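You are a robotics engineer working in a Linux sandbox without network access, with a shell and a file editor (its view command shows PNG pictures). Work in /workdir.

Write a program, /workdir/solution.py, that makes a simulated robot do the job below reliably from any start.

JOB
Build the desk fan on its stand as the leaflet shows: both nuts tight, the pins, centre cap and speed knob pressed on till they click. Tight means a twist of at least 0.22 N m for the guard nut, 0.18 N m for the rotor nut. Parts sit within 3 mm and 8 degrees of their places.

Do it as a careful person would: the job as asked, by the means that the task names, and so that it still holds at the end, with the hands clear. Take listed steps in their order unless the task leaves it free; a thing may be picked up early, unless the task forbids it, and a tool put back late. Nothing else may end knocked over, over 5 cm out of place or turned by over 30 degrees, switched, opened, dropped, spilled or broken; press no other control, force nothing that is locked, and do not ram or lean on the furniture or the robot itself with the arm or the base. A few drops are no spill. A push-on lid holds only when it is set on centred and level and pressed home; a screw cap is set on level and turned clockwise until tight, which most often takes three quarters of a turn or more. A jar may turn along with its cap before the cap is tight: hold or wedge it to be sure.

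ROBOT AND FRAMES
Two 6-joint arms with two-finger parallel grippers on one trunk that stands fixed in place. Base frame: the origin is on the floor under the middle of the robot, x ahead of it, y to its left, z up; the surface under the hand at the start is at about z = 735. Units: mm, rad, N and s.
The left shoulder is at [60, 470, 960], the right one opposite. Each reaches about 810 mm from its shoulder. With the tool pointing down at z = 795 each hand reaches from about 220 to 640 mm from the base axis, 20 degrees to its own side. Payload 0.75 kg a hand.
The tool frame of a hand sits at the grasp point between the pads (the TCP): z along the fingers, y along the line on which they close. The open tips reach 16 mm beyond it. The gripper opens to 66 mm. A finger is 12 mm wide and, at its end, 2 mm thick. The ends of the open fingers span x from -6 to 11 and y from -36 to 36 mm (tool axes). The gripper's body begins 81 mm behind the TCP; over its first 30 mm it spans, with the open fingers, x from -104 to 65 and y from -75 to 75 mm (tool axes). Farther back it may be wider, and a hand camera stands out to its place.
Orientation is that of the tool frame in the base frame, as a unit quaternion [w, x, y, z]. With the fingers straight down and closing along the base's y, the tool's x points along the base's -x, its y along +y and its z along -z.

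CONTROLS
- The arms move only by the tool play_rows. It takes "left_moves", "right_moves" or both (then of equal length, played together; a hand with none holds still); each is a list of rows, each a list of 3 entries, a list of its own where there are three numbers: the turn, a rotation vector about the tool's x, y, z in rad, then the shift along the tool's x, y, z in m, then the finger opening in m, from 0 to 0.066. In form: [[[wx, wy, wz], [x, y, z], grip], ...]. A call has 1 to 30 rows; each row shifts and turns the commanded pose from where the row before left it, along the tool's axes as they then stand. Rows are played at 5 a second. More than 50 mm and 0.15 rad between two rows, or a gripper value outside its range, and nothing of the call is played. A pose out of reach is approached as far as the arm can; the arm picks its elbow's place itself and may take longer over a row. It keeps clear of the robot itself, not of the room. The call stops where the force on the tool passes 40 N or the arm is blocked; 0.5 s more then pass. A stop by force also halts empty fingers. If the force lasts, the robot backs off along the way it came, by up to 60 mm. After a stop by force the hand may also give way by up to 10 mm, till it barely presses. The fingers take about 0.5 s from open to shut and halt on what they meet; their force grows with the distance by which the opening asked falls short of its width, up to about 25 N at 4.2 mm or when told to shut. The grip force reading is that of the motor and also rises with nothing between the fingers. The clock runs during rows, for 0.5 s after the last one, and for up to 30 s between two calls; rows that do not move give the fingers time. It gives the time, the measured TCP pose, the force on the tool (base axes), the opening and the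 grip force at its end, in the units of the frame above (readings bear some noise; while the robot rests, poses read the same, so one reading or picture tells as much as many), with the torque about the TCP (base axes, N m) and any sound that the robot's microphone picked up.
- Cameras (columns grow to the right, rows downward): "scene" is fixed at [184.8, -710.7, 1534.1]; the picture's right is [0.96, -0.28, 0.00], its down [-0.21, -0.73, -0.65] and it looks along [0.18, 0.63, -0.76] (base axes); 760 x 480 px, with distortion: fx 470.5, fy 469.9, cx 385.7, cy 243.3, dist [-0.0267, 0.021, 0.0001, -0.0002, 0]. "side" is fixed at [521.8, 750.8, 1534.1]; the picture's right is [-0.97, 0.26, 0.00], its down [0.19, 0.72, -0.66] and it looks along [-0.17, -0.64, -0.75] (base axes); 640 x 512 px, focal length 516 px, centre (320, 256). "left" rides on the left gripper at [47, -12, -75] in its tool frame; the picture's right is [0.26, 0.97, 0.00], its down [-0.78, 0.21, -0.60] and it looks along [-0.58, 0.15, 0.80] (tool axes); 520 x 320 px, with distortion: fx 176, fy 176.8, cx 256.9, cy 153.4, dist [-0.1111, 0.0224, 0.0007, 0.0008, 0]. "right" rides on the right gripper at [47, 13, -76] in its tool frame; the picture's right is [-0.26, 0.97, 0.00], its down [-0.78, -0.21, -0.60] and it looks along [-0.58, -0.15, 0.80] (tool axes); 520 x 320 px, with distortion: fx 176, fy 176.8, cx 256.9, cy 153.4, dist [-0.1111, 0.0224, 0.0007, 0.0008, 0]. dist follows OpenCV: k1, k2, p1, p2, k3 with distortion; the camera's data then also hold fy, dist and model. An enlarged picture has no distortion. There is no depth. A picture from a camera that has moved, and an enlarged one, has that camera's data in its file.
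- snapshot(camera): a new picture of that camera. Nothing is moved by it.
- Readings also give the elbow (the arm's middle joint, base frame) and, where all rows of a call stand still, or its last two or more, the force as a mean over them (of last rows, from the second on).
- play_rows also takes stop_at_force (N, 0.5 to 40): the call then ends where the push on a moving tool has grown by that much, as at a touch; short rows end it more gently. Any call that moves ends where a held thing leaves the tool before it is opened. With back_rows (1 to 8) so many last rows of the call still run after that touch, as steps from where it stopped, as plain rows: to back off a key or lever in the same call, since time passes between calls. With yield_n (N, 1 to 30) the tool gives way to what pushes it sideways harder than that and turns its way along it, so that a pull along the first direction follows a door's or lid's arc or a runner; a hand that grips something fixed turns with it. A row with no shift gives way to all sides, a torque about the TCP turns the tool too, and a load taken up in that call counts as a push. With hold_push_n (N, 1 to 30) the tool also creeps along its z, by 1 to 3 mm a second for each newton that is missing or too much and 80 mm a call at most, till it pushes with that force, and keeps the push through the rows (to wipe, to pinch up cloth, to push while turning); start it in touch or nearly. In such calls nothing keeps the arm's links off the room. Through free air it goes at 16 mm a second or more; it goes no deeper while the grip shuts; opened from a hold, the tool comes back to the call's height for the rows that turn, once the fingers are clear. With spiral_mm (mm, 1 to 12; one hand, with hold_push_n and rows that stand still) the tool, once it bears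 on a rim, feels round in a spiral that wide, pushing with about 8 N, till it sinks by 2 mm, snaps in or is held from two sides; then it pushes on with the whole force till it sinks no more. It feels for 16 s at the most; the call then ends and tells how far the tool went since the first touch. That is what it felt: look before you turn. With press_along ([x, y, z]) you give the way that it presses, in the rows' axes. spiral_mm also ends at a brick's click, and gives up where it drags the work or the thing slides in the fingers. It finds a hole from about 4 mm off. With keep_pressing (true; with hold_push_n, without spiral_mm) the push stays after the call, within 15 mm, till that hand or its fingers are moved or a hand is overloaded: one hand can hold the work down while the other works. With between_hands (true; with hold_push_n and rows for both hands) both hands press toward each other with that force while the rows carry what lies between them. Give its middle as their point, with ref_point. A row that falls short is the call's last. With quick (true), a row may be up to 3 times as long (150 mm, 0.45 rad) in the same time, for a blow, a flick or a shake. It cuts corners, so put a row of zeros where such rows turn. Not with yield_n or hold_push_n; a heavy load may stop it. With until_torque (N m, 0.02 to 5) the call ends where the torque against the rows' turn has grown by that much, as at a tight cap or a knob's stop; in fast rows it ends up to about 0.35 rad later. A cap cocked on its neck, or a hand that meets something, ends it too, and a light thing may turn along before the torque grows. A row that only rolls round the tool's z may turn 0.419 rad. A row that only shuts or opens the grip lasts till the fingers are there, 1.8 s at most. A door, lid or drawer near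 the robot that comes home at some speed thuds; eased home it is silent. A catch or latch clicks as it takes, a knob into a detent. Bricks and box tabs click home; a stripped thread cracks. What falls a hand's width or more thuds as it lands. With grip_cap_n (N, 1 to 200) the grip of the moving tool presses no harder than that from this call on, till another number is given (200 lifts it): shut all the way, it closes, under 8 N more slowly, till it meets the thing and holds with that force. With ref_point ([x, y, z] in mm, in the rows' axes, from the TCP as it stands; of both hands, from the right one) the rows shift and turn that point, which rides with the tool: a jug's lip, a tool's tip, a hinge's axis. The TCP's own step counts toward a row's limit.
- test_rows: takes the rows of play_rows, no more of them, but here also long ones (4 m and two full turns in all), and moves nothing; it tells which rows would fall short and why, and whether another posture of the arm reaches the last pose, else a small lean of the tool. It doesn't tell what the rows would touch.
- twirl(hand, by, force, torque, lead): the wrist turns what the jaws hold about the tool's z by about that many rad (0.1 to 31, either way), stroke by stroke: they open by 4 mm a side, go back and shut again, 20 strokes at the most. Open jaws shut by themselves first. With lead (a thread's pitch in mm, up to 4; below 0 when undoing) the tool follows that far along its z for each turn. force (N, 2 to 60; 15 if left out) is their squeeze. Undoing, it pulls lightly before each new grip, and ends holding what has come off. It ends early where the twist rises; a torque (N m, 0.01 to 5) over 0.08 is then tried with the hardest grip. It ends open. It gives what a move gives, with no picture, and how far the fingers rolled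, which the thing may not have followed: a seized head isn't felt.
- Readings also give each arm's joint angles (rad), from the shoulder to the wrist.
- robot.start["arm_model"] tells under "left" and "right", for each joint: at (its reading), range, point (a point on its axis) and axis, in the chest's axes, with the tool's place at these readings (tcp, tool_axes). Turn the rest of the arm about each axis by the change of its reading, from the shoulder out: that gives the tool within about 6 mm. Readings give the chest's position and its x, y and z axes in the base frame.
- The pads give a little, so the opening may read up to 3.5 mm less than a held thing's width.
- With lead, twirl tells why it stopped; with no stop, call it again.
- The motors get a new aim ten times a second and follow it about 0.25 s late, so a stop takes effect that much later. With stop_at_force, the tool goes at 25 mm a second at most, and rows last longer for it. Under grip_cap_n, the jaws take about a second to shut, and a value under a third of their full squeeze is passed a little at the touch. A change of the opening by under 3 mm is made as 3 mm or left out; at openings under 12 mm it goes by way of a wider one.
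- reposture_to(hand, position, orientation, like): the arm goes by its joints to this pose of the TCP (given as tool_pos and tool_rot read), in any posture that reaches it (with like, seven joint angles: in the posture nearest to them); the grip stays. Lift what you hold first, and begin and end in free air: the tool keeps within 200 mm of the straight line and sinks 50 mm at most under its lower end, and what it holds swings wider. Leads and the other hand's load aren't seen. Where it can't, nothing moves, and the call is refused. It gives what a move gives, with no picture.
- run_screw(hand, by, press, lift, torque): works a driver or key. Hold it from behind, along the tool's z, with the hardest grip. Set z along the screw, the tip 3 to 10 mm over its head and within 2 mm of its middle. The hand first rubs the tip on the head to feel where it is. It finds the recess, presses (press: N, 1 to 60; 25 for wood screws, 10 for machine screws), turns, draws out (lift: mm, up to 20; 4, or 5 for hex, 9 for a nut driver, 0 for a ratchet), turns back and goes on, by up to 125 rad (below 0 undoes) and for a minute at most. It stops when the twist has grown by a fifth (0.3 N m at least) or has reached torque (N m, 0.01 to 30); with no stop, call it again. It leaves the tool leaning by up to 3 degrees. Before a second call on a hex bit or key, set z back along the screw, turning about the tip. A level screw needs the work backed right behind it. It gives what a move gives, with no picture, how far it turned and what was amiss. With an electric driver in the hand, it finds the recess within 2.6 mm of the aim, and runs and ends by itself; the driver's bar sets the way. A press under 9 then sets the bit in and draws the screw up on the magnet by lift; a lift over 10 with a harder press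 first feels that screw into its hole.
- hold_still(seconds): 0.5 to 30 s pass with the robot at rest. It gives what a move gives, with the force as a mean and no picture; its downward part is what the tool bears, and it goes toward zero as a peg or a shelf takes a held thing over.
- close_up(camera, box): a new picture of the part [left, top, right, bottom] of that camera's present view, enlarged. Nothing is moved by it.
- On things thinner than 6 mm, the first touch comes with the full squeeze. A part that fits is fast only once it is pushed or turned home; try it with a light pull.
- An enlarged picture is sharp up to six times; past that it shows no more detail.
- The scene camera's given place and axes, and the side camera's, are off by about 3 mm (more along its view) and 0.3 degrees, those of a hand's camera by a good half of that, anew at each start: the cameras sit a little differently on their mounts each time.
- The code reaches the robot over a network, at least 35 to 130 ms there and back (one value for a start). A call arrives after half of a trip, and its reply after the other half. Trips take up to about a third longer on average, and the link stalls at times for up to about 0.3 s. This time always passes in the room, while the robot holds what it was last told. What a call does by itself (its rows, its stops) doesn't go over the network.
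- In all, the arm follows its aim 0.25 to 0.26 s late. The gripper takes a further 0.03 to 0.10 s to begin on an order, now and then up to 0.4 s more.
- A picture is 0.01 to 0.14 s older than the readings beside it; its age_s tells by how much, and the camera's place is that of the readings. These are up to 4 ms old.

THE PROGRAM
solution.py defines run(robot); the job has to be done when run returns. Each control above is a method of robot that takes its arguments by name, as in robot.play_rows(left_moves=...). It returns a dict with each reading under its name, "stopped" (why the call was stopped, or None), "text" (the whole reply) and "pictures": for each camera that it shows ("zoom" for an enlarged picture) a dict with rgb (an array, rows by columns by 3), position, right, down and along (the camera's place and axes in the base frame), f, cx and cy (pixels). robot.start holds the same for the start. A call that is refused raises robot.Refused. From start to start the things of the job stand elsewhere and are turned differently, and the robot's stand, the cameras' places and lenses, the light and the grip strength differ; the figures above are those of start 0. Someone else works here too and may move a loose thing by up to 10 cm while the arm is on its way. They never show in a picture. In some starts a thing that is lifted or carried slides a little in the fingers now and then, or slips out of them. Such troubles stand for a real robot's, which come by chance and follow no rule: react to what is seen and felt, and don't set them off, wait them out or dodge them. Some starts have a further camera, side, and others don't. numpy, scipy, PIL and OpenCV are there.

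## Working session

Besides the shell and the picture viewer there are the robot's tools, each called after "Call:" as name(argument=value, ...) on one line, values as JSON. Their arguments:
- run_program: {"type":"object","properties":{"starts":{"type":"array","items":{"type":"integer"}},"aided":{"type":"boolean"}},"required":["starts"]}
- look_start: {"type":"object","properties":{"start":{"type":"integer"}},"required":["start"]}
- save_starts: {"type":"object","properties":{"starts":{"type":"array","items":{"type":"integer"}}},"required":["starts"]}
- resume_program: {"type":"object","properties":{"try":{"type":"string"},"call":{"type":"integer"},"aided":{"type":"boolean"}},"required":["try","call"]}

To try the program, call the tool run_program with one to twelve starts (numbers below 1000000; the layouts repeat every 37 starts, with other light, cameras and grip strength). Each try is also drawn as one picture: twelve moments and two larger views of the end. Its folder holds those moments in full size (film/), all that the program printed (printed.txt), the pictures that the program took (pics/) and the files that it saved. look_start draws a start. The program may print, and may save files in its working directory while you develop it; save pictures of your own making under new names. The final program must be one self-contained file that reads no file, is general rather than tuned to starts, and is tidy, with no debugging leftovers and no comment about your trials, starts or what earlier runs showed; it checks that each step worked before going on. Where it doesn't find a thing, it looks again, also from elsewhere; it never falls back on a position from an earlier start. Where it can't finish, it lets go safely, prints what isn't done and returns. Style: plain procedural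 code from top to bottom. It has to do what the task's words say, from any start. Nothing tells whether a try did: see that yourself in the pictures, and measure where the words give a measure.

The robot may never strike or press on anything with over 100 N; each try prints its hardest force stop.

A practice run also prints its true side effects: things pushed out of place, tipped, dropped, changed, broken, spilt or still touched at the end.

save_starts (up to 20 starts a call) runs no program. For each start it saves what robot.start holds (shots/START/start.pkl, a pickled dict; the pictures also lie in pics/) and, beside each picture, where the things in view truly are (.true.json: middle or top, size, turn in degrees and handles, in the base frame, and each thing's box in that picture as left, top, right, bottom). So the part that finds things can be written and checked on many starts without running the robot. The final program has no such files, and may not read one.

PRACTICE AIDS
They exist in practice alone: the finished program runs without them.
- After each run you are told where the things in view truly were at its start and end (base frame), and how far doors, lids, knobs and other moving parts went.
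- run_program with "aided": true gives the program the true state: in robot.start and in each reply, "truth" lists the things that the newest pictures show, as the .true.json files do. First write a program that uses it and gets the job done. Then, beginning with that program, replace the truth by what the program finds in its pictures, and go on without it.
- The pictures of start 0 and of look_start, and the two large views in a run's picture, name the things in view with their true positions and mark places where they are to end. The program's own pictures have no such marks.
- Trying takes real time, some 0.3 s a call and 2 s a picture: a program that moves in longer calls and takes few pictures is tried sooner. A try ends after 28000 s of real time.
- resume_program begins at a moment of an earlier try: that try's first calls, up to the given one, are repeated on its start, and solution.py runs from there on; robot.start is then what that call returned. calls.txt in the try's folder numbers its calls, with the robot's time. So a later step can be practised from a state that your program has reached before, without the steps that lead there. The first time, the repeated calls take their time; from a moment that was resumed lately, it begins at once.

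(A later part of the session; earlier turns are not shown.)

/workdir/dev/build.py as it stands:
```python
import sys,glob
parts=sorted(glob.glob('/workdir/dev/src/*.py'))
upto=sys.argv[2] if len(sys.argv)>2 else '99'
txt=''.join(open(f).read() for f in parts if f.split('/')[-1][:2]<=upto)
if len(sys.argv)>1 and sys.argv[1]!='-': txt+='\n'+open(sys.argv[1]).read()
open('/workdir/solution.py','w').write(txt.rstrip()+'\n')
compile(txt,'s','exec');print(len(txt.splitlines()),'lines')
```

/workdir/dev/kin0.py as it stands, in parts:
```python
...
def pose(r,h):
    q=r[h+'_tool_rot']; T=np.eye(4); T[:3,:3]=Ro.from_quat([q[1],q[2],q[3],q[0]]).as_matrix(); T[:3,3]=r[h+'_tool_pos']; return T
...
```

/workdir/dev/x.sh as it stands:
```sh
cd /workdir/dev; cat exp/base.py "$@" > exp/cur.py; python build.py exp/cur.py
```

Call:
run_program(starts=[1,2,3,4,5,6], aided=true)

```text
start 1: the program ran to its end; ended at 777 s after 934 calls; force stops 0; side effects: none; picture: runs/026_start1/film.png
truly, at the start (base frame, mm): fan stand middle [563.0, 5.0, 818.0], turned -94.0 degrees; rear guard middle [598.0, 238.0, 757.0], turned -178.0 degrees; brass spacer middle [421.0, 55.0, 740.0], turned 115.0 degrees; rotor hub middle [344.0, 97.0, 744.0], turned -32.0 degrees; fan blade middle [402.0, -41.0, 748.0], turned -60.0 degrees; fan blade middle [322.0, 224.0, 748.0], turned 57.0 degrees; fan blade middle [301.0, -136.0, 748.0], turned -115.0 degrees; fan blade middle [422.0, -186.0, 748.0], turned -120.0 degrees; hub cover middle [339.0, 381.0, 742.0], turned -36.0 degrees; front guard middle [570.0, -220.0, 768.0], turned 90.0 degrees; guard nut middle [411.0, 188.0, 741.0], turned 56.0 degrees; rotor nut middle [315.0, 519.0, 745.0], turned -102.0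 degrees; guard pin middle [511.0, -407.0, 742.0], turned 23.0 degrees; guard pin middle [325.0, -52.0, 742.0], turned -45.0 degrees; guard pin middle [574.0, -95.0, 742.0], turned -106.0 degrees; guard pin middle [356.0, -207.0, 742.0], turned -86.0 degrees
truly, at the end (base frame, mm): fan stand middle [408.0, 82.0, 818.0], turned -97.0 degrees; rear guard middle [443.0, 77.0, 852.0], turned 173.0 degrees; brass spacer middle [443.0, 78.0, 851.0], turned 93.0 degrees; rotor hub middle [443.0, 78.0, 865.0], turned -7.0 degrees; fan blade middle [452.0, 123.0, 873.0], turned 83.0 degrees; fan blade middle [433.0, 33.0, 872.0], turned -97.0 degrees; fan blade middle [398.0, 88.0, 872.0], turned 173.0 degrees; fan blade middle [422.0, -186.0, 748.0], turned -120.0 degrees; hub cover middle [339.0, 381.0, 742.0], turned -36.0 degrees; front guard middle [570.0, -220.0, 768.0], turned 90.0 degrees; guard nut middle [442.0, 78.0, 839.0], turned 73.0 degrees; rotor nut middle [315.0, 519.0, 745.0], turned -102.0 degrees; guard pin middle [511.0, -407.0, 742.0], turned 23.0 degrees; guard pin middle [325.0, -52.0, 742.0], turned -45.0 degrees; guard pin middle [574.0, -95.0, 742.0], turned -106.0 degrees; guard pin middle [356.0, -207.0, 742.0], turned -86.0 degrees
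Stopped because no way to bring the blade 4 to its place. Not done: blade 4, cover, rotor nut, front guard, pin 1, pin 2, pin 3, pin 4, cap.

start 2: the program ran to its end; ended at 1381 s after 1639 calls; force stops 0; side effects: none; picture: runs/026_start2/film.png
truly, at the start (base frame, mm): fan stand middle [624.0, 99.0, 818.0], turned -88.0 degrees; rear guard middle [638.0, 331.0, 757.0], turned -91.0 degrees; brass spacer middle [378.0, 455.0, 740.0], turned 153.0 degrees; rotor hub middle [400.0, 558.0, 744.0], turned -123.0 degrees; fan blade middle [483.0, -55.0, 748.0], turned -69.0 degrees; fan blade middle [414.0, 107.0, 748.0], turned -34.0 degrees; fan blade middle [393.0, -151.0, 748.0], turned 148.0 degrees; fan blade middle [484.0, -177.0, 748.0], turned -105.0 degrees; hub cover middle [434.0, 215.0, 742.0], turned 47.0 degrees; front guard middle [683.0, -150.0, 768.0], turned -10.0 degrees; guard nut middle [465.0, 342.0, 741.0], turned -19.0 degrees; rotor nut middle [476.0, 441.0, 745.0], turned -23.0 degrees; guard pin middle [558.0, -351.0, 742.0], turned 150.0 degrees; guard pin middle [391.0, -2.0, 742.0], turned 45.0 degrees; guard pin middle [550.0, -9.0, 742.0], turned 61.0 degrees; guard pin middle [609.0, -287.0, 742.0], turned 164.0 degrees
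truly, at the end (base frame, mm): fan stand middle [431.0, 193.0, 818.0], turned 162.0 degrees; rear guard middle [421.0, 159.0, 852.0], turned -108.0 degrees; brass spacer middle [420.0, 160.0, 851.0], turned 133.0 degrees; rotor hub middle [421.0, 159.0, 865.0], turned 158.0 degrees; fan blade middle [400.0, 118.0, 873.0], turned -111.0 degrees; fan blade middle [462.0, 139.0, 873.0], turned -20.0 degrees; fan blade middle [441.0, 201.0, 873.0], turned 70.0 degrees; fan blade middle [380.0, 181.0, 873.0], turned 158.0 degrees; hub cover middle [420.0, 160.0, 881.0], turned 32.0 degrees; front guard middle [421.0, 159.0, 904.0], turned -18.0 degrees; guard nut middle [421.0, 159.0, 839.0], turned -83.0 degrees; rotor nut middle [421.0, 159.0, 899.0], turned -70.0 degrees; guard pin middle [332.0, 114.0, 880.0], turned -154.0 degrees; guard pin middle [466.0, 70.0, 880.0], turned -86.0 degrees; guard pin middle [376.0, 249.0, 880.0], turned 54.0 degrees; guard pin middle [510.0, 205.0, 880.0], turned 64.0 degrees
solution.py:1537: RuntimeWarning: invalid value encountered in arccos
  say("PLAN", name, way["hand"], "cost %.2f" % way["cost"], way["final"], way["goal"][:3, 3].round(), "tilt", (np.arccos(-np.array([(where(name) @ way["grip"])[2, 2], (way["goal"] @ way["grip"])[2, 2]])) / DEG).round())  # dev
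The fan is built.

start 3: the program ran to its end; ended at 1483 s after 1647 calls; force stops 0; side effects: none; picture: runs/026_start3/film.png
truly, at the start (base frame, mm): fan stand middle [552.0, 16.0, 818.0], turned -102.0 degrees; rear guard middle [588.0, 244.0, 757.0], turned -90.0 degrees; brass spacer middle [493.0, -114.0, 740.0], turned -95.0 degrees; rotor hub middle [307.0, 154.0, 744.0], turned 88.0 degrees; fan blade middle [327.0, 16.0, 748.0], turned -17.0 degrees; fan blade middle [336.0, -99.0, 748.0], turned 9.0 degrees; fan blade middle [263.0, -195.0, 748.0], turned 88.0 degrees; fan blade middle [383.0, -226.0, 748.0], turned 41.0 degrees; hub cover middle [341.0, 327.0, 742.0], turned -105.0 degrees; front guard middle [552.0, -277.0, 768.0], turned -3.0 degrees; guard nut middle [394.0, 98.0, 741.0], turned -178.0 degrees; rotor nut middle [389.0, 224.0, 745.0], turned 58.0 degrees; guard pin middle [409.0, -301.0, 742.0], turned -111.0 degrees; guard pin middle [508.0, -436.0, 742.0], turned 148.0 degrees; guard pin middle [268.0, -311.0, 742.0], turned -7.0 degrees; guard pin middle [294.0, -275.0, 742.0], turned -80.0 degrees
truly, at the end (base frame, mm): fan stand middle [375.0, 55.0, 818.0], turned -84.0 degrees; rear guard middle [409.0, 58.0, 852.0], turned -84.0 degrees; brass spacer middle [410.0, 58.0, 851.0], turned -120.0 degrees; rotor hub middle [410.0, 59.0, 865.0], turned -179.0 degrees; fan blade middle [364.0, 63.0, 873.0], turned -179.0 degrees; fan blade middle [414.0, 104.0, 873.0], turned 89.0 degrees; fan blade middle [407.0, 13.0, 873.0], turned -87.0 degrees; fan blade middle [455.0, 56.0, 873.0], turned 3.0 degrees; hub cover middle [410.0, 59.0, 881.0], turned -36.0 degrees; front guard middle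 [409.0, 59.0, 904.0], turned 6.0 degrees; guard nut middle [410.0, 59.0, 839.0], turned -176.0 degrees; rotor nut middle [410.0, 59.0, 899.0], turned -71.0 degrees; guard pin middle [331.0, 121.0, 880.0], turned -67.0 degrees; guard pin middle [488.0, -4.0, 880.0], turned -71.0 degrees; guard pin middle [472.0, 137.0, 880.0], turned 58.0 degrees; guard pin middle [347.0, -20.0, 880.0], turned -139.0 degrees
solution.py:1537: RuntimeWarning: invalid value encountered in arccos
  say("PLAN", name, way["hand"], "cost %.2f" % way["cost"], way["final"], way["goal"][:3, 3].round(), "tilt", (np.arccos(-np.array([(where(name) @ way["grip"])[2, 2], (way["goal"] @ way["grip"])[2, 2]])) / DEG).round())  # dev
The fan is built.

start 4: the program ran to its end; ended at 1690 s after 1643 calls; force stops 2, the hardest at 48 N; side effects: df centre is still touched; picture: runs/026_start4/film.png
truly, at the start (base frame, mm): fan stand middle [500.0, 28.0, 818.0], turned 95.0 degrees; rear guard middle [672.0, 306.0, 757.0], turned -103.0 degrees; brass spacer middle [314.0, -29.0, 740.0], turned -163.0 degrees; rotor hub middle [300.0, 203.0, 744.0], turned -81.0 degrees; fan blade middle [291.0, -184.0, 748.0], turned 80.0 degrees; fan blade middle [386.0, -192.0, 748.0], turned -117.0 degrees; fan blade middle [301.0, -273.0, 748.0], turned 104.0 degrees; fan blade middle [327.0, 49.0, 748.0], turned -128.0 degrees; hub cover middle [394.0, 168.0, 742.0], turned -167.0 degrees; front guard middle [542.0, -205.0, 768.0], turned -179.0 degrees; guard nut middle [320.0, 130.0, 741.0], turned -90.0 degrees; rotor nut middle [275.0, 423.0, 745.0], turned 71.0 degrees; guard pin middle [469.0, -335.0, 742.0], turned -42.0 degrees; guard pin middle [327.0, -343.0, 742.0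], turned -26.0 degrees; guard pin middle [402.0, -260.0, 742.0], turned 114.0 degrees; guard pin middle [346.0, -98.0, 742.0], turned 10.0 degrees
truly, at the end (base frame, mm): fan stand middle [344.0, 13.0, 818.0], turned 86.0 degrees; rear guard middle [308.0, 15.0, 852.0], turned -92.0 degrees; brass spacer middle [309.0, 15.0, 851.0], turned 155.0 degrees; rotor hub middle [309.0, 15.0, 865.0], turned 172.0 degrees; fan blade middle [264.0, 25.0, 873.0], turned 173.0 degrees; fan blade middle [353.0, 5.0, 873.0], turned -6.0 degrees; fan blade middle [297.0, -30.0, 873.0], turned -98.0 degrees; fan blade middle [319.0, 60.0, 873.0], turned 84.0 degrees; hub cover middle [309.0, 14.0, 881.0], turned -78.0 degrees; front guard middle [308.0, 15.0, 904.0], turned 178.0 degrees; guard nut middle [309.0, 15.0, 839.0], turned 1.0 degrees; rotor nut middle [309.0, 15.0, 899.0], turned 9.0 degrees; guard pin middle [382.0, 82.0, 880.0], turned 37.0 degrees; guard pin middle [241.0, 88.0, 880.0], turned 70.0 degrees; guard pin middle [235.0, -53.0, 880.0], turned -151.0 degrees; guard pin middle [376.0, -59.0, 880.0], turned -51.0 degrees
Stopped because no room to put the cap down. Not done: cap.
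The hands could not be drawn back: no room to put the cap down.

start 5: the program ran to its end; ended at 1324 s after 1502 calls; force stops 0; side effects: none; picture: runs/026_start5/film.png
truly, at the start (base frame, mm): fan stand middle [463.0, 79.0, 818.0], turned -89.0 degrees; rear guard middle [539.0, 296.0, 757.0], turned -178.0 degrees; brass spacer middle [512.0, 511.0, 740.0], turned 9.0 degrees; rotor hub middle [310.0, 401.0, 744.0], turned 155.0 degrees; fan blade middle [325.0, -45.0, 748.0], turned 80.0 degrees; fan blade middle [604.0, -52.0, 748.0], turned -14.0 degrees; fan blade middle [292.0, -176.0, 748.0], turned -85.0 degrees; fan blade middle [514.0, -346.0, 748.0], turned -74.0 degrees; hub cover middle [270.0, 230.0, 742.0], turned 150.0 degrees; front guard middle [535.0, -190.0, 768.0], turned -90.0 degrees; guard nut middle [305.0, 102.0, 741.0], turned -175.0 degrees; rotor nut middle [385.0, 225.0, 745.0], turned 25.0 degrees; guard pin middle [383.0, -144.0, 742.0], turned 20.0 degrees; guard pin middle [347.0, -259.0, 742.0], turned -177.0 degrees; guard pin middle [290.0, -248.0, 742.0], turned -139.0 degrees; guard pin middle [414.0, -42.0, 742.0], turned -26.0 degrees
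truly, at the end (base frame, mm): fan stand middle [328.0, 53.0, 818.0], turned -179.0 degrees; rear guard middle [329.0, 17.0, 852.0], turned 91.0 degrees; brass spacer middle [329.0, 18.0, 851.0], turned -82.0 degrees; rotor hub middle [329.0, 18.0, 865.0], turned -3.0 degrees; fan blade middle [284.0, 26.0, 873.0], turned 176.0 degrees; fan blade middle [336.0, 63.0, 873.0], turned 87.0 degrees; fan blade middle [374.0, 12.0, 873.0], turned -2.0 degrees; fan blade middle [322.0, -27.0, 873.0], turned -93.0 degrees; hub cover middle [329.0, 18.0, 881.0], turned 107.0 degrees; front guard middle [329.0, 17.0, 904.0], turned -88.0 degrees; guard nut middle [329.0, 18.0, 839.0], turned -173.0 degrees; rotor nut middle [329.0, 18.0, 899.0], turned -16.0 degrees; guard pin middle [383.0, -144.0, 742.0], turned 20.0 degrees; guard pin middle [401.0, -52.0, 881.0], turned -52.0 degrees; guard pin middle [260.0, -56.0, 880.0], turned -175.0 degrees; guard pin middle [598.0, -335.0, 742.0], turned 154.0 degrees
Stopped because no way to bring the pin 3 to its place. Not done: pin 3, pin 4, cap.

start 6: the program ran to its end; ended at 1382 s after 1556 calls; force stops 2, the hardest at 40 N; side effects: df pin0 is still touched; picture: runs/026_start6/film.png
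truly, at the start (base frame, mm): fan stand middle [509.0, 18.0, 818.0], turned -176.0 degrees; rear guard middle [539.0, 385.0, 757.0], turned -54.0 degrees; brass spacer middle [291.0, 405.0, 740.0], turned 42.0 degrees; rotor hub middle [355.0, 95.0, 744.0], turned -124.0 degrees; fan blade middle [366.0, -1.0, 748.0], turned -42.0 degrees; fan blade middle [291.0, 5.0, 748.0], turned -89.0 degrees; fan blade middle [374.0, -103.0, 748.0], turned 67.0 degrees; fan blade middle [388.0, -231.0, 748.0], turned -91.0 degrees; hub cover middle [356.0, 261.0, 742.0], turned -48.0 degrees; front guard middle [538.0, -195.0, 768.0], turned -87.0 degrees; guard nut middle [264.0, 164.0, 741.0], turned 76.0 degrees; rotor nut middle [292.0, 493.0, 745.0], turned -65.0 degrees; guard pin middle [485.0, -333.0, 742.0], turned -141.0 degrees; guard pin middle [277.0, -265.0, 742.0], turned 145.0 degrees; guard pin middle [391.0, -396.0, 742.0], turned 47.0 degrees; guard pin middle [601.0, -326.0, 742.0], turned -176.0 degrees
truly, at the end (base frame, mm): fan stand middle [240.0, 73.0, 816.0], turned -128.0 degrees; rear guard middle [265.0, 51.0, 852.0], turned -37.0 degrees; brass spacer middle [264.0, 51.0, 851.0], turned -76.0 degrees; rotor hub middle [264.0, 51.0, 865.0], turned -43.0 degrees; fan blade middle [297.0, 82.0, 875.0], turned 49.0 degrees; fan blade middle [294.0, 17.0, 875.0], turned -41.0 degrees; fan blade middle [230.0, 20.0, 870.0], turned -131.0 degrees; fan blade middle [234.0, 86.0, 870.0], turned 136.0 degrees; hub cover middle [263.0, 51.0, 881.0], turned -35.0 degrees; front guard middle [261.0, 50.0, 904.0], turned -37.0 degrees; guard nut middle [266.0, 51.0, 839.0], turned 83.0 degrees; rotor nut middle [261.0, 51.0, 899.0], turned -89.0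 degrees; guard pin middle [249.0, 143.0, 1144.0], turned -79.0 degrees; guard pin middle [277.0, -265.0, 742.0], turned 145.0 degrees; guard pin middle [277.0, -48.0, 882.0], turned -105.0 degrees; guard pin middle [361.0, 65.0, 888.0], turned -5.0 degrees
solution.py:1537: RuntimeWarning: invalid value encountered in arccos
  say("PLAN", name, way["hand"], "cost %.2f" % way["cost"], way["final"], way["goal"][:3, 3].round(), "tilt", (np.arccos(-np.array([(where(name) @ way["grip"])[2, 2], (way["goal"] @ way["grip"])[2, 2]])) / DEG).round())  # dev
Stopped because no room to put the pin 3 down. Not done: pin 3, pin 4, cap.
The hands could not be drawn back: no room to put the pin 3 down.
```

```bash
cd /workdir
cat > dev/T <<'E'
#!/bin/bash
# T run: troubles per start
for d in /workdir/runs/$1_start*; do echo "## $(basename $d) $(tail -1 $d/log.txt | cut -c1-40) $(grep -v -e Warning -e '# dev' $d/printed.txt | head -1 | cut -c1-90)"
awk '/=====/{s=$4" "$5} /TROUBLE|SEARCH|SITE|ASIDE|thud|crack|passed its limit|blocked|MISSING ..[a-z]/{print "  ["s"]",$0}' $d/log.txt | sed 's/; the commanded pose.*//; s/  */ /g' | cut -c1-${W:-150} | head -${N:-14}; done
E
chmod +x dev/T; dev/T 026
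```

```text
## 026_start1  776.5 c934 end; real 1290 Stopped because no way to bring the blade 4 to its place. Not done: blade 4, cover, rotor 
 [stand ] 40.5 c66 SITE [601.13 4.73] -94 -> [428. 80.] -90 cost [19.54 inf 19.14] [3.55]
 [stand ] 40.5 c66 ASIDE spacer left cost 1.85 [450. 261. 735.]
 [stand ] 69.3 c83 ASIDE hub left cost 1.81 [425. 336. 735.]
 [stand ] 86.5 c97 ASIDE blade 1 left cost 2.54 [621. 439. 735.]
 [blade 4] 694.2 c821 TROUBLE no way to bring the blade 4 to its place
 [blade 4] 709.5 c842 TROUBLE no way to bring the blade 4 to its place
 [blade 4] 723.0 c863 TROUBLE no way to bring the blade 4 to its place
 [blade 4] 736.3 c884 TROUBLE no way to bring the blade 4 to its place
 [blade 4] 749.9 c905 TROUBLE no way to bring the blade 4 to its place
 [blade 4] 763.3 c926 TROUBLE no way to bring the blade 4 to its place
## 026_start2 1381.0 c1639 end; real 2682 The fan is built.
 [stand ] 40.5 c66 SITE [657.72 95.19] -88 -> [431. 160.] 165 cost [19.5 inf 19.5] [3.43]
 [stand ] 40.5 c66 ASIDE cover left cost 1.89 [550. 486. 735.]
 [stand ] 70.9 c85 ASIDE blade 3 left cost 2.23 [371. 391. 735.]
 [front guard] 1013.0 c1219 SEARCH right 0.5704691764933459 582.434952076565 [ 0.82 -0.32 -0.54 -0.01 -0. 1.31]
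 [front guard] 1022.7 c1230 SEARCH right 0.5841093798641548 602.6088842750362 [-2.09 -0.95 1. 0. 0. 3.06]
 [pin 1] 1075.4 c1296 SEARCH right 0.7000183470285486 617.9652375639265 [-0.3 0.6 0.4 0. 0. -0.01]
 [pin 2] 1152.3 c1371 SEARCH left 0.6763145411687086 635.910098473656 [-0.85 1.36 0.01 0. 0. 0. ]
## 026_start3 1483.3 c1647 end; real 2859 The fan is built.
 [stand ] 40.1 c66 SITE [585.39 11.92] -102 -> [398. 60.] -75 cost [18.1 inf 17.62] [2.15]
 [stand ] 40.1 c66 ASIDE guard nut left cost 1.86 [500. 411. 735.]
 [stand ] 72.9 c86 ASIDE blade 3 left cost 2.43 [402. 268. 735.]
 [front guard] 1070.7 c1220 SEARCH right 0.5041732604009805 726.4033528152501 [-0.88 -0.17 -0.17 0. 0. 1.47]
 [front guard] 1082.0 c1231 SEARCH right 0.5461628220353691 722.4765711240136 [-0.63 -0.41 0.16 0. 0.01 1.57]
 [pin 3] 1274.3 c1411 TROUBLE the pin 3 is not where it was
## 026_start4 1689.6 c1643 end; real 3507 Stopped because no room to put the cap down. Not done: cap.
 [stand ] 42.7 c65 SITE [465.64 24.2 ] 95 -> [320. 0.] 90 cost [16.66 inf 16.66] [0.39]
 [stand ] 42.7 c65 ASIDE spacer left cost 1.77 [475. 161. 735.]
 [stand ] 79.6 c85 ASIDE blade 4 left cost 2.03 [447. 239. 735.]
 [stand ] 99.9 c99 ASIDE pin 2 right cost 4.81 [ 526. -390. 741.]
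 [pin 3] 1292.9 c1362 TROUBLE out of the right arm's reach
 [cap ] 1603.0 c1617 SEARCH left 0.6825926076437835 608.3926994257074 [-2.67 4.13 0.34 -0. -0. -1.58]
 [cap ] 1646.5 c1629 < play_rows stopped in row 2 (left hand): the force on the tool passed its limit at 48 N (the readings are from after the stop)
 [cap ] 1650.1 c1631 < play_rows stopped in row 2 (left hand): the force on the tool passed its limit at 43 N (the readings are from after the stop)
 [cap ] 1650.1 c1631 TROUBLE the cap did not click
 [cap ] 1652.4 c1633 TROUBLE no room to put the cap down
 [cap ] 1660.2 c1635 TROUBLE no room to put the cap down
 [cap ] 1667.7 c1637 TROUBLE no room to put the cap down
 [cap ] 1674.9 c1639 TROUBLE no room to put the cap down
 [cap ] 1682.3 c1641 TROUBLE no room to put the cap down
## 026_start5 1323.6 c1502 end; real 2503 Stopped because no way to bring the pin 3 to its place. Not done: pin 3, pin 4, cap.
 [stand ] 38.1 c66 SITE [497.65 79.26] -89 -> [345. 20.] 180 cost [15.98 inf 15.98] [0.43]
 [stand ] 38.1 c66 ASIDE guard nut left cost 1.92 [375. 311. 735.]
 [stand ] 64.3 c80 ASIDE pin 3 right cost 4.96 [ 600. -341. 741.]
 [stand ] 94.5 c101 ASIDE blade 3 left cost 2.59 [602. 453. 735.]
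 [blade 1] 572.8 c635 SEARCH right 0.864182709532641 645.2010633024255 [-1.75 -4.87 -0.07 -0.01 -0. -0.01]
 [blade 4] 698.0 c810 TROUBLE no clear way for the right arm
 [pin 3] 1190.2 c1419 TROUBLE no way to bring the pin 3 to its place
 [pin 3] 1216.5 c1434 TROUBLE no way to bring the pin 3 to its place
 [pin 3] 1238.8 c1449 TROUBLE no way to bring the pin 3 to its place
 [pin 3] 1260.4 c1464 TROUBLE no way to bring the pin 3 to its place
 [pin 3] 1281.5 c1479 TROUBLE no way to bring the pin 3 to its place
 [pin 3] 1302.7 c1494 TROUBLE no way to bring the pin 3 to its place
## 026_start6 1382.3 c1556 end; real 2843 Stopped because no room to put the pin 3 down. Not done: pin 3, pin 4, cap.
 [stand ] 37.6 c64 SITE [512.84 -17.59] -176 -> [322. 60.] 180 cost [16.88 inf 16.88] [1.16]
 [stand ] 37.6 c64 ASIDE blade 1 left cost 1.90 [427. 253. 735.]
 [stand ] 65.2 c80 ASIDE blade 3 left cost 2.09 [573. 245. 735.]
 [stand ] 83.9 c96 ASIDE hub left cost 2.02 [400. 511. 735.]
 [stand ] 104.7 c112 ASIDE guard nut left cost 2.40 [401. 336. 735.]
 [pin 1] 1058.8 c1284 SEARCH right 0.7492781754900771 635.9796170360275 [ 0.32 -0.76 0.08 -0. 0. 0. ]
 [pin 2] 1093.0 c1315 < play_rows stopped in row 1 (right hand): the force on the tool passed its limit at 40 N (the readings are from after the stop)
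 [pin 2] 1093.0 c1315 TROUBLE the right arm was stopped: stopped in row 1 (right hand): the force on the tool passed its limit at 40 N (the readings a
 [pin 3] 1224.9 c1450 SEARCH left 0.7270147802038897 607.161727689619 [-1.07 0.62 -0.58 0. -0. 1.57]
 [pin 3] 1236.0 c1458 TROUBLE out of the left arm's reach
 [pin 3] 1269.2 c1477 SEARCH scene 0.5640585882694872 665.8620647517207 [-57.73 -5.73 1.24 -0. -0.01 0.88]
 [pin 3] 1269.2 c1478 SEARCH side 0.49979626553592993 662.2583742877122 [-60.3 -6.83 -0.68 0. -0.01 -0.59]
 [pin 3] 1309.2 c1515 SEARCH scene 0.5718805288245232 640.7485420755102 [-57.34 -7.73 0.86 -0.01 -0.01 0.9 ]
 [pin 3] 1309.2 c1516 SEARCH side 0.49670927521611435 661.1621225412442 [-59.64 -7.3 -0.42 0.01 -0.01 -2.17]
```

```bash
cd /workdir; ls dev dev/src runs | head -100; wc -l dev/src/*.py
```

```text
dev:
G
L
S
T
V
a1.py
a2.py
b2.py
b3.py
b3.txt
b4.py
body.py
build.py
bundle.py
common.py
err.py
exp
feas.py
finger.py
kin0.py
leaflet.py
lib.py
mont.py
off.py
ov.py
params.json
params0.json
plot.py
pmodels.py
src
st.sh
sv.py
sv2.py
tab.py
top.py
v.py
x.sh

dev/src:
00_head.py
10_geometry.py
20_shapes.py
25_parts.py
30_fitting.py
40_kinematics.py
45_belief.py
50_motion.py
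55_looking.py
57_survey.py
60_planning.py
65_finding.py
70_handling.py
75_site.py
80_mounting.py
85_nuts.py
90_job.py

runs:
002_start0
003_start0
004_start0
005_start0
006_start0
007_start13
007_start4
007_start5
008_start0
008_start13
008_start14
008_start17
009_start13
009_start14
010_start14
011_start14
011_start17
012_start17
013_start13
014_start13
014_start17
015_start13
016_start0
016_start1
016_start2
016_start3
016_start4
016_start5
016_start6
016_start7
016_start8
016_start9
017_start0
017_start2
017_start7
017_start9
018_start0
019_start0
019_start7
019_start9
020_start0
   24 dev/src/00_head.py
   87 dev/src/10_geometry.py
  113 dev/src/20_shapes.py
  128 dev/src/25_parts.py
  176 dev/src/30_fitting.py
   90 dev/src/40_kinematics.py
  113 dev/src/45_belief.py
  120 dev/src/50_motion.py
  117 dev/src/55_looking.py
  117 dev/src/57_survey.py
  263 dev/src/60_planning.py
  119 dev/src/65_finding.py
   79 dev/src/70_handling.py
  138 dev/src/75_site.py
  170 dev/src/80_mounting.py
   81 dev/src/85_nuts.py
   98 dev/src/90_job.py
 2033 total
```

```bash
cd /workdir/dev/src; cat 00_head.py 10_geometry.py 20_shapes.py 25_parts.py
```

```text
"""Builds the desk fan as its leaflet shows."""
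import itertools
from types import SimpleNamespace

import cv2
import numpy as np
from numpy.linalg import norm
from scipy.linalg import block_diag
from scipy.spatial import ConvexHull
from scipy.spatial.transform import Rotation

PI, DEG = np.pi, np.pi / 180
EDGE_NOISE = 1.0  # px
JOB = SimpleNamespace(robot=None, cov=np.zeros((0, 0)), table=735.0, edge=150.0, ground=None, walls=[], planned=[],
                      clicks=0, tried=[])
ARMS = {}  # each hand's readings and what it was last told
CAMERAS = {}  # each camera's whole view
NODES = {}  # all that has a pose: the hands, the cameras and the parts


class Trouble(Exception):
    """A step did not go as planned."""


# ---------------------------------------------------------------- poses (4 x 4, mm)

def rot(vector):
    return cv2.Rodrigues(np.array(vector, float))[0]


def rotvec(R):
    return Rotation.from_matrix(R[:3, :3]).as_rotvec()


def frame(p=(0, 0, 0), R=np.eye(3)):
    T = np.zeros((*np.shape(p)[:-1], 4, 4))
    T[..., :3, :3], T[..., :3, 3], T[..., 3, 3] = R, p, 1
    return T


def about_z(a):
    c, s, o = np.cos(a), np.sin(a), np.zeros_like(a)
    return np.array([[c, s, o], [-s, c, o], [o, o, o + 1]]).T


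def about_y(a):
    return np.array([[np.cos(a), 0, np.sin(a)], [0, 1, 0], [-np.sin(a), 0, np.cos(a)]])


def upright(x=0.0, y=0.0, z=0.0, yaw=0.0):
    return frame((x, y, z), about_z(yaw))


def inv(T):
    return frame(-T[:3, :3].T @ T[:3, 3], T[:3, :3].T)


def apply(T, points):
    return np.asarray(points, float) @ T[:3, :3].T + T[:3, 3]


def moved(T, shift):
    return frame(T[:3, 3] + shift, T[:3, :3])


def nudged(T, step):
    """T shifted by step[:3] and turned about its own origin by step[3:], both in the outer axes."""
    return frame(T[:3, 3] + step[:3], rot(step[3:]) @ T[:3, :3])


def gap(A, B):
    """The step that nudges A to B."""
    return np.r_[B[:3, 3] - A[:3, 3], rotvec(B[:3, :3] @ A[:3, :3].T)]


def unit(v):
    return v / np.maximum(norm(v, axis=-1, keepdims=True), 1e-9)


def wrap(angle, period=2 * PI):
    return (angle + period / 2) % period - period / 2


def yaw_of(T):
    return np.arctan2(T[1, 0] - T[0, 1], T[0, 0] + T[1, 1])


def lean_of(T):
    return np.arccos(np.clip(T[2, 2], -1, 1))


def spread(mm, deg):
    """The covariance of a pose from its standard deviations along and about the outer axes."""
    return np.diag(np.r_[np.ones(3) * mm, np.ones(3) * deg * DEG] ** 2)


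def lever(arm):
    """How a nudge of one pose nudges another that rides at the end of the vector arm."""
    A = np.eye(6)
    A[:3, 3:] = np.cross(np.eye(3), arm).T
    return A


def carried(cov, arm):
    return lever(arm) @ cov @ lever(arm).T


def turned(cov, R):
    return block_diag(R, R) @ cov @ block_diag(R, R).T


# ---------------------------------------------------------------- shapes: edges to look for, solids that hide them

def new_shape():
    return {"edges": np.zeros((0, 7)), "tubes": np.zeros((0, 10)), "blocks": []}


def circle(r, z, n=48, x=0.0, y=0.0):
    a = np.arange(n) * 2 * PI / n
    return np.c_[x + r * np.cos(a), y + r * np.sin(a), np.full(n, float(z))]


def rectangle(x0, x1, y0, y1, z):
    return np.array([[x0, y0, z], [x1, y0, z], [x1, y1, z], [x0, y1, z]], float)


def add_edges(shape, a, b, weight=1.0):
    a, b = np.atleast_2d(a), np.atleast_2d(b)
    shape["edges"] = np.r_[shape["edges"], np.c_[a, b, np.full(len(a), weight)]]


def add_loop(shape, points, weight=1.0):
    add_edges(shape, points, np.roll(points, -1, 0), weight)


def add_tube(shape, a, b, r, r_end=None, bore=0.0, weight=1.0):
    """A round solid from a to b; its outline is found anew for each viewpoint."""
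    shape["tubes"] = np.r_[shape["tubes"], [[*a, *b, r, r if r_end is None else r_end, bore, weight]]]


def add_disc(shape, z0, z1, r, bore=0.0, x=0.0, y=0.0, weight=1.0, rims=(1.0, 1.0)):
    add_tube(shape, (x, y, z0), (x, y, z1), r, bore=bore, weight=weight)
    for z, w in zip((z0, z1), rims):
        for radius in (r, bore):
            if w * radius > 0:
                add_loop(shape, circle(radius, z, 96 if r > 40 else 40, x, y), w * weight)


def add_block(shape, outline, rise, weights=(1.0, 1.0, 1.0)):
    """A convex prism; the weights are those of its foot, side and top edges."""
    top = outline + rise
    for w, a, b in zip(weights, (outline, outline, top), (np.roll(outline, -1, 0), top, np.roll(top, -1, 0))):
        if w > 0:
            add_edges(shape, a, b, w)
    up = unit(np.cross(outline - outline.mean(0), np.roll(outline, -1, 0) - outline).sum(0))
    normals = np.r_[unit(np.cross(np.roll(outline, -1, 0) - outline, rise)), [up, up]]
    on_face = np.r_[outline, [outline[0], top[0]]]
    normals *= np.sign(((on_face - (outline + top).mean(0) / 2) * normals).sum(1))[:, None]
    shape["blocks"].append(np.c_[normals, (normals * on_face).sum(1)])


def joined(*placed):
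    """One shape from pairs of a shape and its pose."""
    whole = new_shape()
    for shape, T in placed:
        for key in ("edges", "tubes"):
            rows = shape[key]
            whole[key] = np.r_[whole[key], np.c_[apply(T, rows[:, :3]), apply(T, rows[:, 3:6]), rows[:, 6:]]]
        for planes in shape["blocks"]:
            normals = planes[:, :3] @ T[:3, :3].T
            whole["blocks"].append(np.c_[normals, planes[:, 3] + normals @ T[:3, 3]])
    return whole


def repeated(shape, n, first=0.0):
    return joined(*[(shape, upright(yaw=first + k * 2 * PI / n)) for k in range(n)])


def outline_from(shape, eye):
    """The shape's edges together with the outlines of its tubes and of its rounded body as seen from eye."""
    t = shape["tubes"]
    axis = unit(t[:, 3:6] - t[:, :3])
    out = eye - t[:, :3]
    ahead = (out * axis).sum(1, keepdims=True)
    out = out - ahead * axis
    r_at_eye = t[:, 6:7] + (t[:, 7:8] - t[:, 6:7]) * ahead / norm(t[:, 3:6] - t[:, :3], axis=1, keepdims=True)
    cos = r_at_eye / np.maximum(norm(out, axis=1, keepdims=True), 1e-6)
    weight = t[:, 9:10] * (abs(cos) < 1)
    sides = []
    for sign in (-1, 1):
        n = cos * unit(out) + sign * np.sqrt(np.maximum(1 - cos ** 2, 0)) * np.cross(axis, unit(out))
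        sides.append(np.c_[t[:, :3] + n * t[:, 6:7], t[:, 3:6] + n * t[:, 7:8], weight])
    if "body" in shape:
        sight = shape["body"] - eye
        flat = sight @ np.linalg.svd(sight, full_matrices=False)[2].T
        rim = shape["body"][ConvexHull(flat[:, 1:] / flat[:, :1]).vertices]
        sides.append(np.c_[rim, np.roll(rim, -1, 0), np.ones(len(rim))])
    return np.concatenate([shape["edges"]] + sides)


def hidden(shape, points, eye, grow=-0.2):
    """Which points the shape's solids, grown by so many mm, hide from eye."""
    ray = eye - points
    out = np.zeros(len(points), bool)
    with np.errstate(all="ignore"):
        for planes in shape["blocks"]:
            rate = ray @ planes[:, :3].T
            t = (planes[:, 3] + grow - points @ planes[:, :3].T) / rate
            out |= np.where(rate < 0, t, 0).max(1, initial=0) < np.where(rate >= 0, t, 1).min(1, initial=1)
        t = shape["tubes"]
        axis, length = unit(t[:, 3:6] - t[:, :3]), norm(t[:, 3:6] - t[:, :3], axis=1)
        along, rate = points @ axis.T - (t[:, :3] * axis).sum(1), ray @ axis.T
        ends = (-grow - along) / rate, (length + grow - along) / rate
        a = (ray ** 2).sum(1)[:, None] - rate ** 2
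        b = ((points * ray).sum(1)[:, None] - ray @ t[:, :3].T - along * rate) / a
        c = (points ** 2).sum(1)[:, None] - 2 * points @ t[:, :3].T + (t[:, :3] ** 2).sum(1) - along ** 2
        half = np.sqrt(b ** 2 - (c - (t[:, 6:8].min(1) + grow) ** 2) / a)
        enter = np.maximum(np.maximum(np.minimum(*ends), -b - half), 0)
        leave = np.minimum(np.minimum(np.maximum(*ends), -b + half), 1)
        half = np.sqrt(b ** 2 - (c - (t[:, 8] - grow) ** 2) / a)
        through = (t[:, 8] > 0) & (enter > -b - half) & (leave < -b + half)
    return out | ((enter < leave) & ~through).any(1)


# ---------------------------------------------------------------- the parts (mm; z is the fan's axis, 0 at the foot)

def stand_shape():
    stand, vent, post = new_shape(), new_shape(), new_shape()
    arc = circle(34.1, 0, 16)
    corners = ((33.6, 30.6), (-33.6, 30.6), (-33.6, -100.6), (33.6, -100.6))
    foot = np.array([arc[(4 * k + i) % 16] + (x, y, 0) for k, (x, y) in enumerate(corners) for i in range(5)])
    add_block(stand, foot, (0, 0, 17.2), (0.5, 0, 1))
    add_disc(stand, 60, 93.7, 37.85, rims=(0, 1))
    add_block(stand, rectangle(-17.7, 17.7, -17.7, 17.7, 94.4), (0, 0, 3.3), (2, 2, 2))
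    add_disc(stand, 97.7, 109.5, 16, rims=(0, 1), weight=2)
    add_disc(stand, 109.5, 118.7, 5.95, rims=(0, 0), weight=2)
    add_block(stand, rectangle(-4.2, 4.2, -4.2, 4.2, 118.7), (0, 0, 17.7), (1, 2, 1))
    add_disc(stand, 136.4, 166, 3.95, rims=(0, 0), weight=2)
    add_loop(stand, circle(3, 167, 24), 2)
    add_disc(stand, 19.2, 28.2, 2.95, y=-112.1, weight=3)
    add_loop(vent, rectangle(-1.55, 1.55, 71.5, 84.5, 38.2)[:, [2, 0, 1]])
    add_block(post, rectangle(40.7, 50.8, -13, 13, 19.2), (0, 0, 49.6), (0, 0.4, 0.4))
    add_loop(post, circle(9.3, 51.6, 24)[:, [2, 0, 1]] + (0, 0, 54.5))
    return joined((stand, np.eye(4)), (repeated(vent, 18, 10 * DEG), np.eye(4)), (repeated(post, 2), np.eye(4)))


def guard_shape(centre, wire, lug_foot, lug_top):
    """The centre piece with 24 wires, each bent once, and four lugs."""
    spoke, lug = new_shape(), new_shape()
    for a, b in zip(wire, wire[1:]):
        add_tube(spoke, (a[0], 0, a[1]), (b[0], 0, b[1]), 1.06, weight=0.3)
    add_block(lug, rectangle(91, 109.55, -8.1, 8.1, lug_foot), (0, 0, lug_top - lug_foot - 1), (0, 0, 0))
    foot, top = (rectangle(91, 109.55, -8.1, 8.1, z) for z in (lug_foot, lug_top))
    add_edges(lug, np.r_[foot[:3], top[:3], foot[1:3]], np.r_[foot[1:], top[1:], top[1:3]], 3)
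    for half, z in ((3.8, lug_top), (2.82, lug_top - 1)):
        add_loop(lug, rectangle(100 - half, 100 + half, -half, half, z), 2)
    return joined((centre, np.eye(4)), (repeated(spoke, 24, 7.5 * DEG), np.eye(4)),
                  (repeated(lug, 4, PI / 4), np.eye(4)))


def rear_guard_shape():
    shape = new_shape()
    add_disc(shape, 30.5, 44.5, 91.05, 86.9)
    add_tube(shape, (0, 0, 0), (0, 0, 3.5), 36.05, bore=23)
    add_loop(shape, circle(36.05, 3.5))
    add_loop(shape, rectangle(-18.5, 18.5, -18.5, 18.5, 3.5), 3)
    return guard_shape(shape, ((36, 2.55), (77.8, 9.55), (88.4, 30.5)), 36.5, 44.5)


def front_guard_shape():
    shape = new_shape()
    add_disc(shape, 5, 17, 91.05, 86.9)
    add_disc(shape, 0.2, 5, 86, 83.4, rims=(0.5, 0), weight=0.5)
    add_loop(shape, circle(83.4, 5, 96), 0.5)
    add_disc(shape, 44.7, 60.5, 21.9, rims=(0.5, 1), weight=2)
    add_disc(shape, 60.5, 66.7, 4.85, weight=2)
    return guard_shape(shape, ((21.9, 47.9), (75.6, 38.2), (88.4, 17)), 5, 11)


def round_shape(r, height, bore=0.0, shoulder=1.0):
    shape = new_shape()
    add_disc(shape, 0, height, r, bore, rims=(1, shoulder))
    return shape


def turned_shape(*profile):
    """A convex body of revolution from rings (radius, height, weight); a ring of weight 0 shows only in the outline."""
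    shape = new_shape()
    shape["body"] = np.concatenate([circle(r, z) for r, z, _ in profile])
    for r, z, weight in profile:
        add_loop(shape, circle(r, z), weight)
    for (r0, z0, _), (r1, z1, _) in zip(profile, profile[1:]):
        add_tube(shape, (0, 0, z0), (0, 0, z1), r0, r1, weight=0)
    return shape


def cover_shape():
    shape = round_shape(26.05, 15)
    add_loop(shape, circle(4.4, 15, 24), 2)
    return shape


def hub_shape():
    shape, slot = round_shape(26.05, 18, shoulder=0), new_shape()
    add_loop(shape, rectangle(-4.35, 4.35, -4.35, 4.35, 18), 2)
    half = np.array([[13.5, 6, 18], [20.5, 6, 18], [20.5, 2.4, 18], [25.95, 2.4, 18], [25.95, 2.4, 3.9]])
    line = np.r_[half[::-1] * (1, -1, 1), half]
    add_loop(slot, line, 1.5)
    rim = circle(26.05, 18, 68)[1:17]
    add_edges(slot, rim[:-1], rim[1:], 1.5)
    return joined((shape, np.eye(4)), (repeated(slot, 4), np.eye(4)))


def blade_shape():
    """The root stands at the origin and the paddle points along x."""
    shape, paddle = new_shape(), new_shape()
    add_block(shape, rectangle(-3.2, 3.2, -5.55, 5.55, 0), (0, 0, 25.9), (2, 2, 2))
    add_block(shape, rectangle(3.2, 27.7, -1.77, 1.77, 0), (0, 0, 12.8), (0.5, 0.5, 1))
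    outline = [(19.1, -17.5), (20.9, -19.9), (43.6, -27.4), (50.8, -25.8), (56.5, -19.7), (60.9, -12.4), (59.6, 6.8),
               (57.2, 11.9), (52.1, 15.5), (39.1, 17.4), (20.5, 7.3), (19.1, 5.2)]
    add_block(paddle, np.c_[outline, np.full(12, -0.56)], (0, 0, 1.12), (1, 0, 1))
    return joined((shape, np.eye(4)), (paddle, frame((0, 0, 11.1), rot((21.4 * DEG, 0, 0)))))


def pin_shape():
    """The origin is under the head and the shank points down."""
    shape = round_shape(6.45, 11.6)
    add_disc(shape, -11, 0, 2.15, rims=(0, 0))
    add_tube(shape, (0, 0, -13.5), (0, 0, -11), 0.95, 2.15)
    add_loop(shape, circle(0.95, -13.5, 12))
    return shape


def rack_shape():
    shape = new_shape()
    add_block(shape, rectangle(-68, 68, -17.7, 17.7, 0), (0, 0, 22.3), (1e-3, 0, 0.5))
    shape["body"] = shape["edges"][:, :3]
    return shape


SHAPES = {
    "stand": stand_shape(), "knob": turned_shape((13.1, 0, 0), (13.1, 13, 0), (12.6, 14.4, 0), (11.2, 15, 0)),
    "rear guard": rear_guard_shape(), "guard nut": round_shape(25.05, 12, 16.45), "spacer": round_shape(10, 10, 6.45),
    "hub": hub_shape(), "blade": blade_shape(), "cover": cover_shape(),
    "rotor nut": turned_shape((14.05, 0, 0), (14.05, 15.5, 0.3), (8, 19.7, 0), (2, 21, 0)),
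    "front guard": front_guard_shape(), "pin": pin_shape(), "rack": rack_shape(),
    "cap": turned_shape((19, 0, 0), (19, 7.5, 0), (17.5, 10.3, 0.5))}
ROUND = ("knob", "guard nut", "spacer", "cover", "rotor nut", "pin", "cap")
CLICKING = ("knob", "pin", "cap")
TIGHT = {"guard nut": 0.22, "rotor nut": 0.18}  # N m
```

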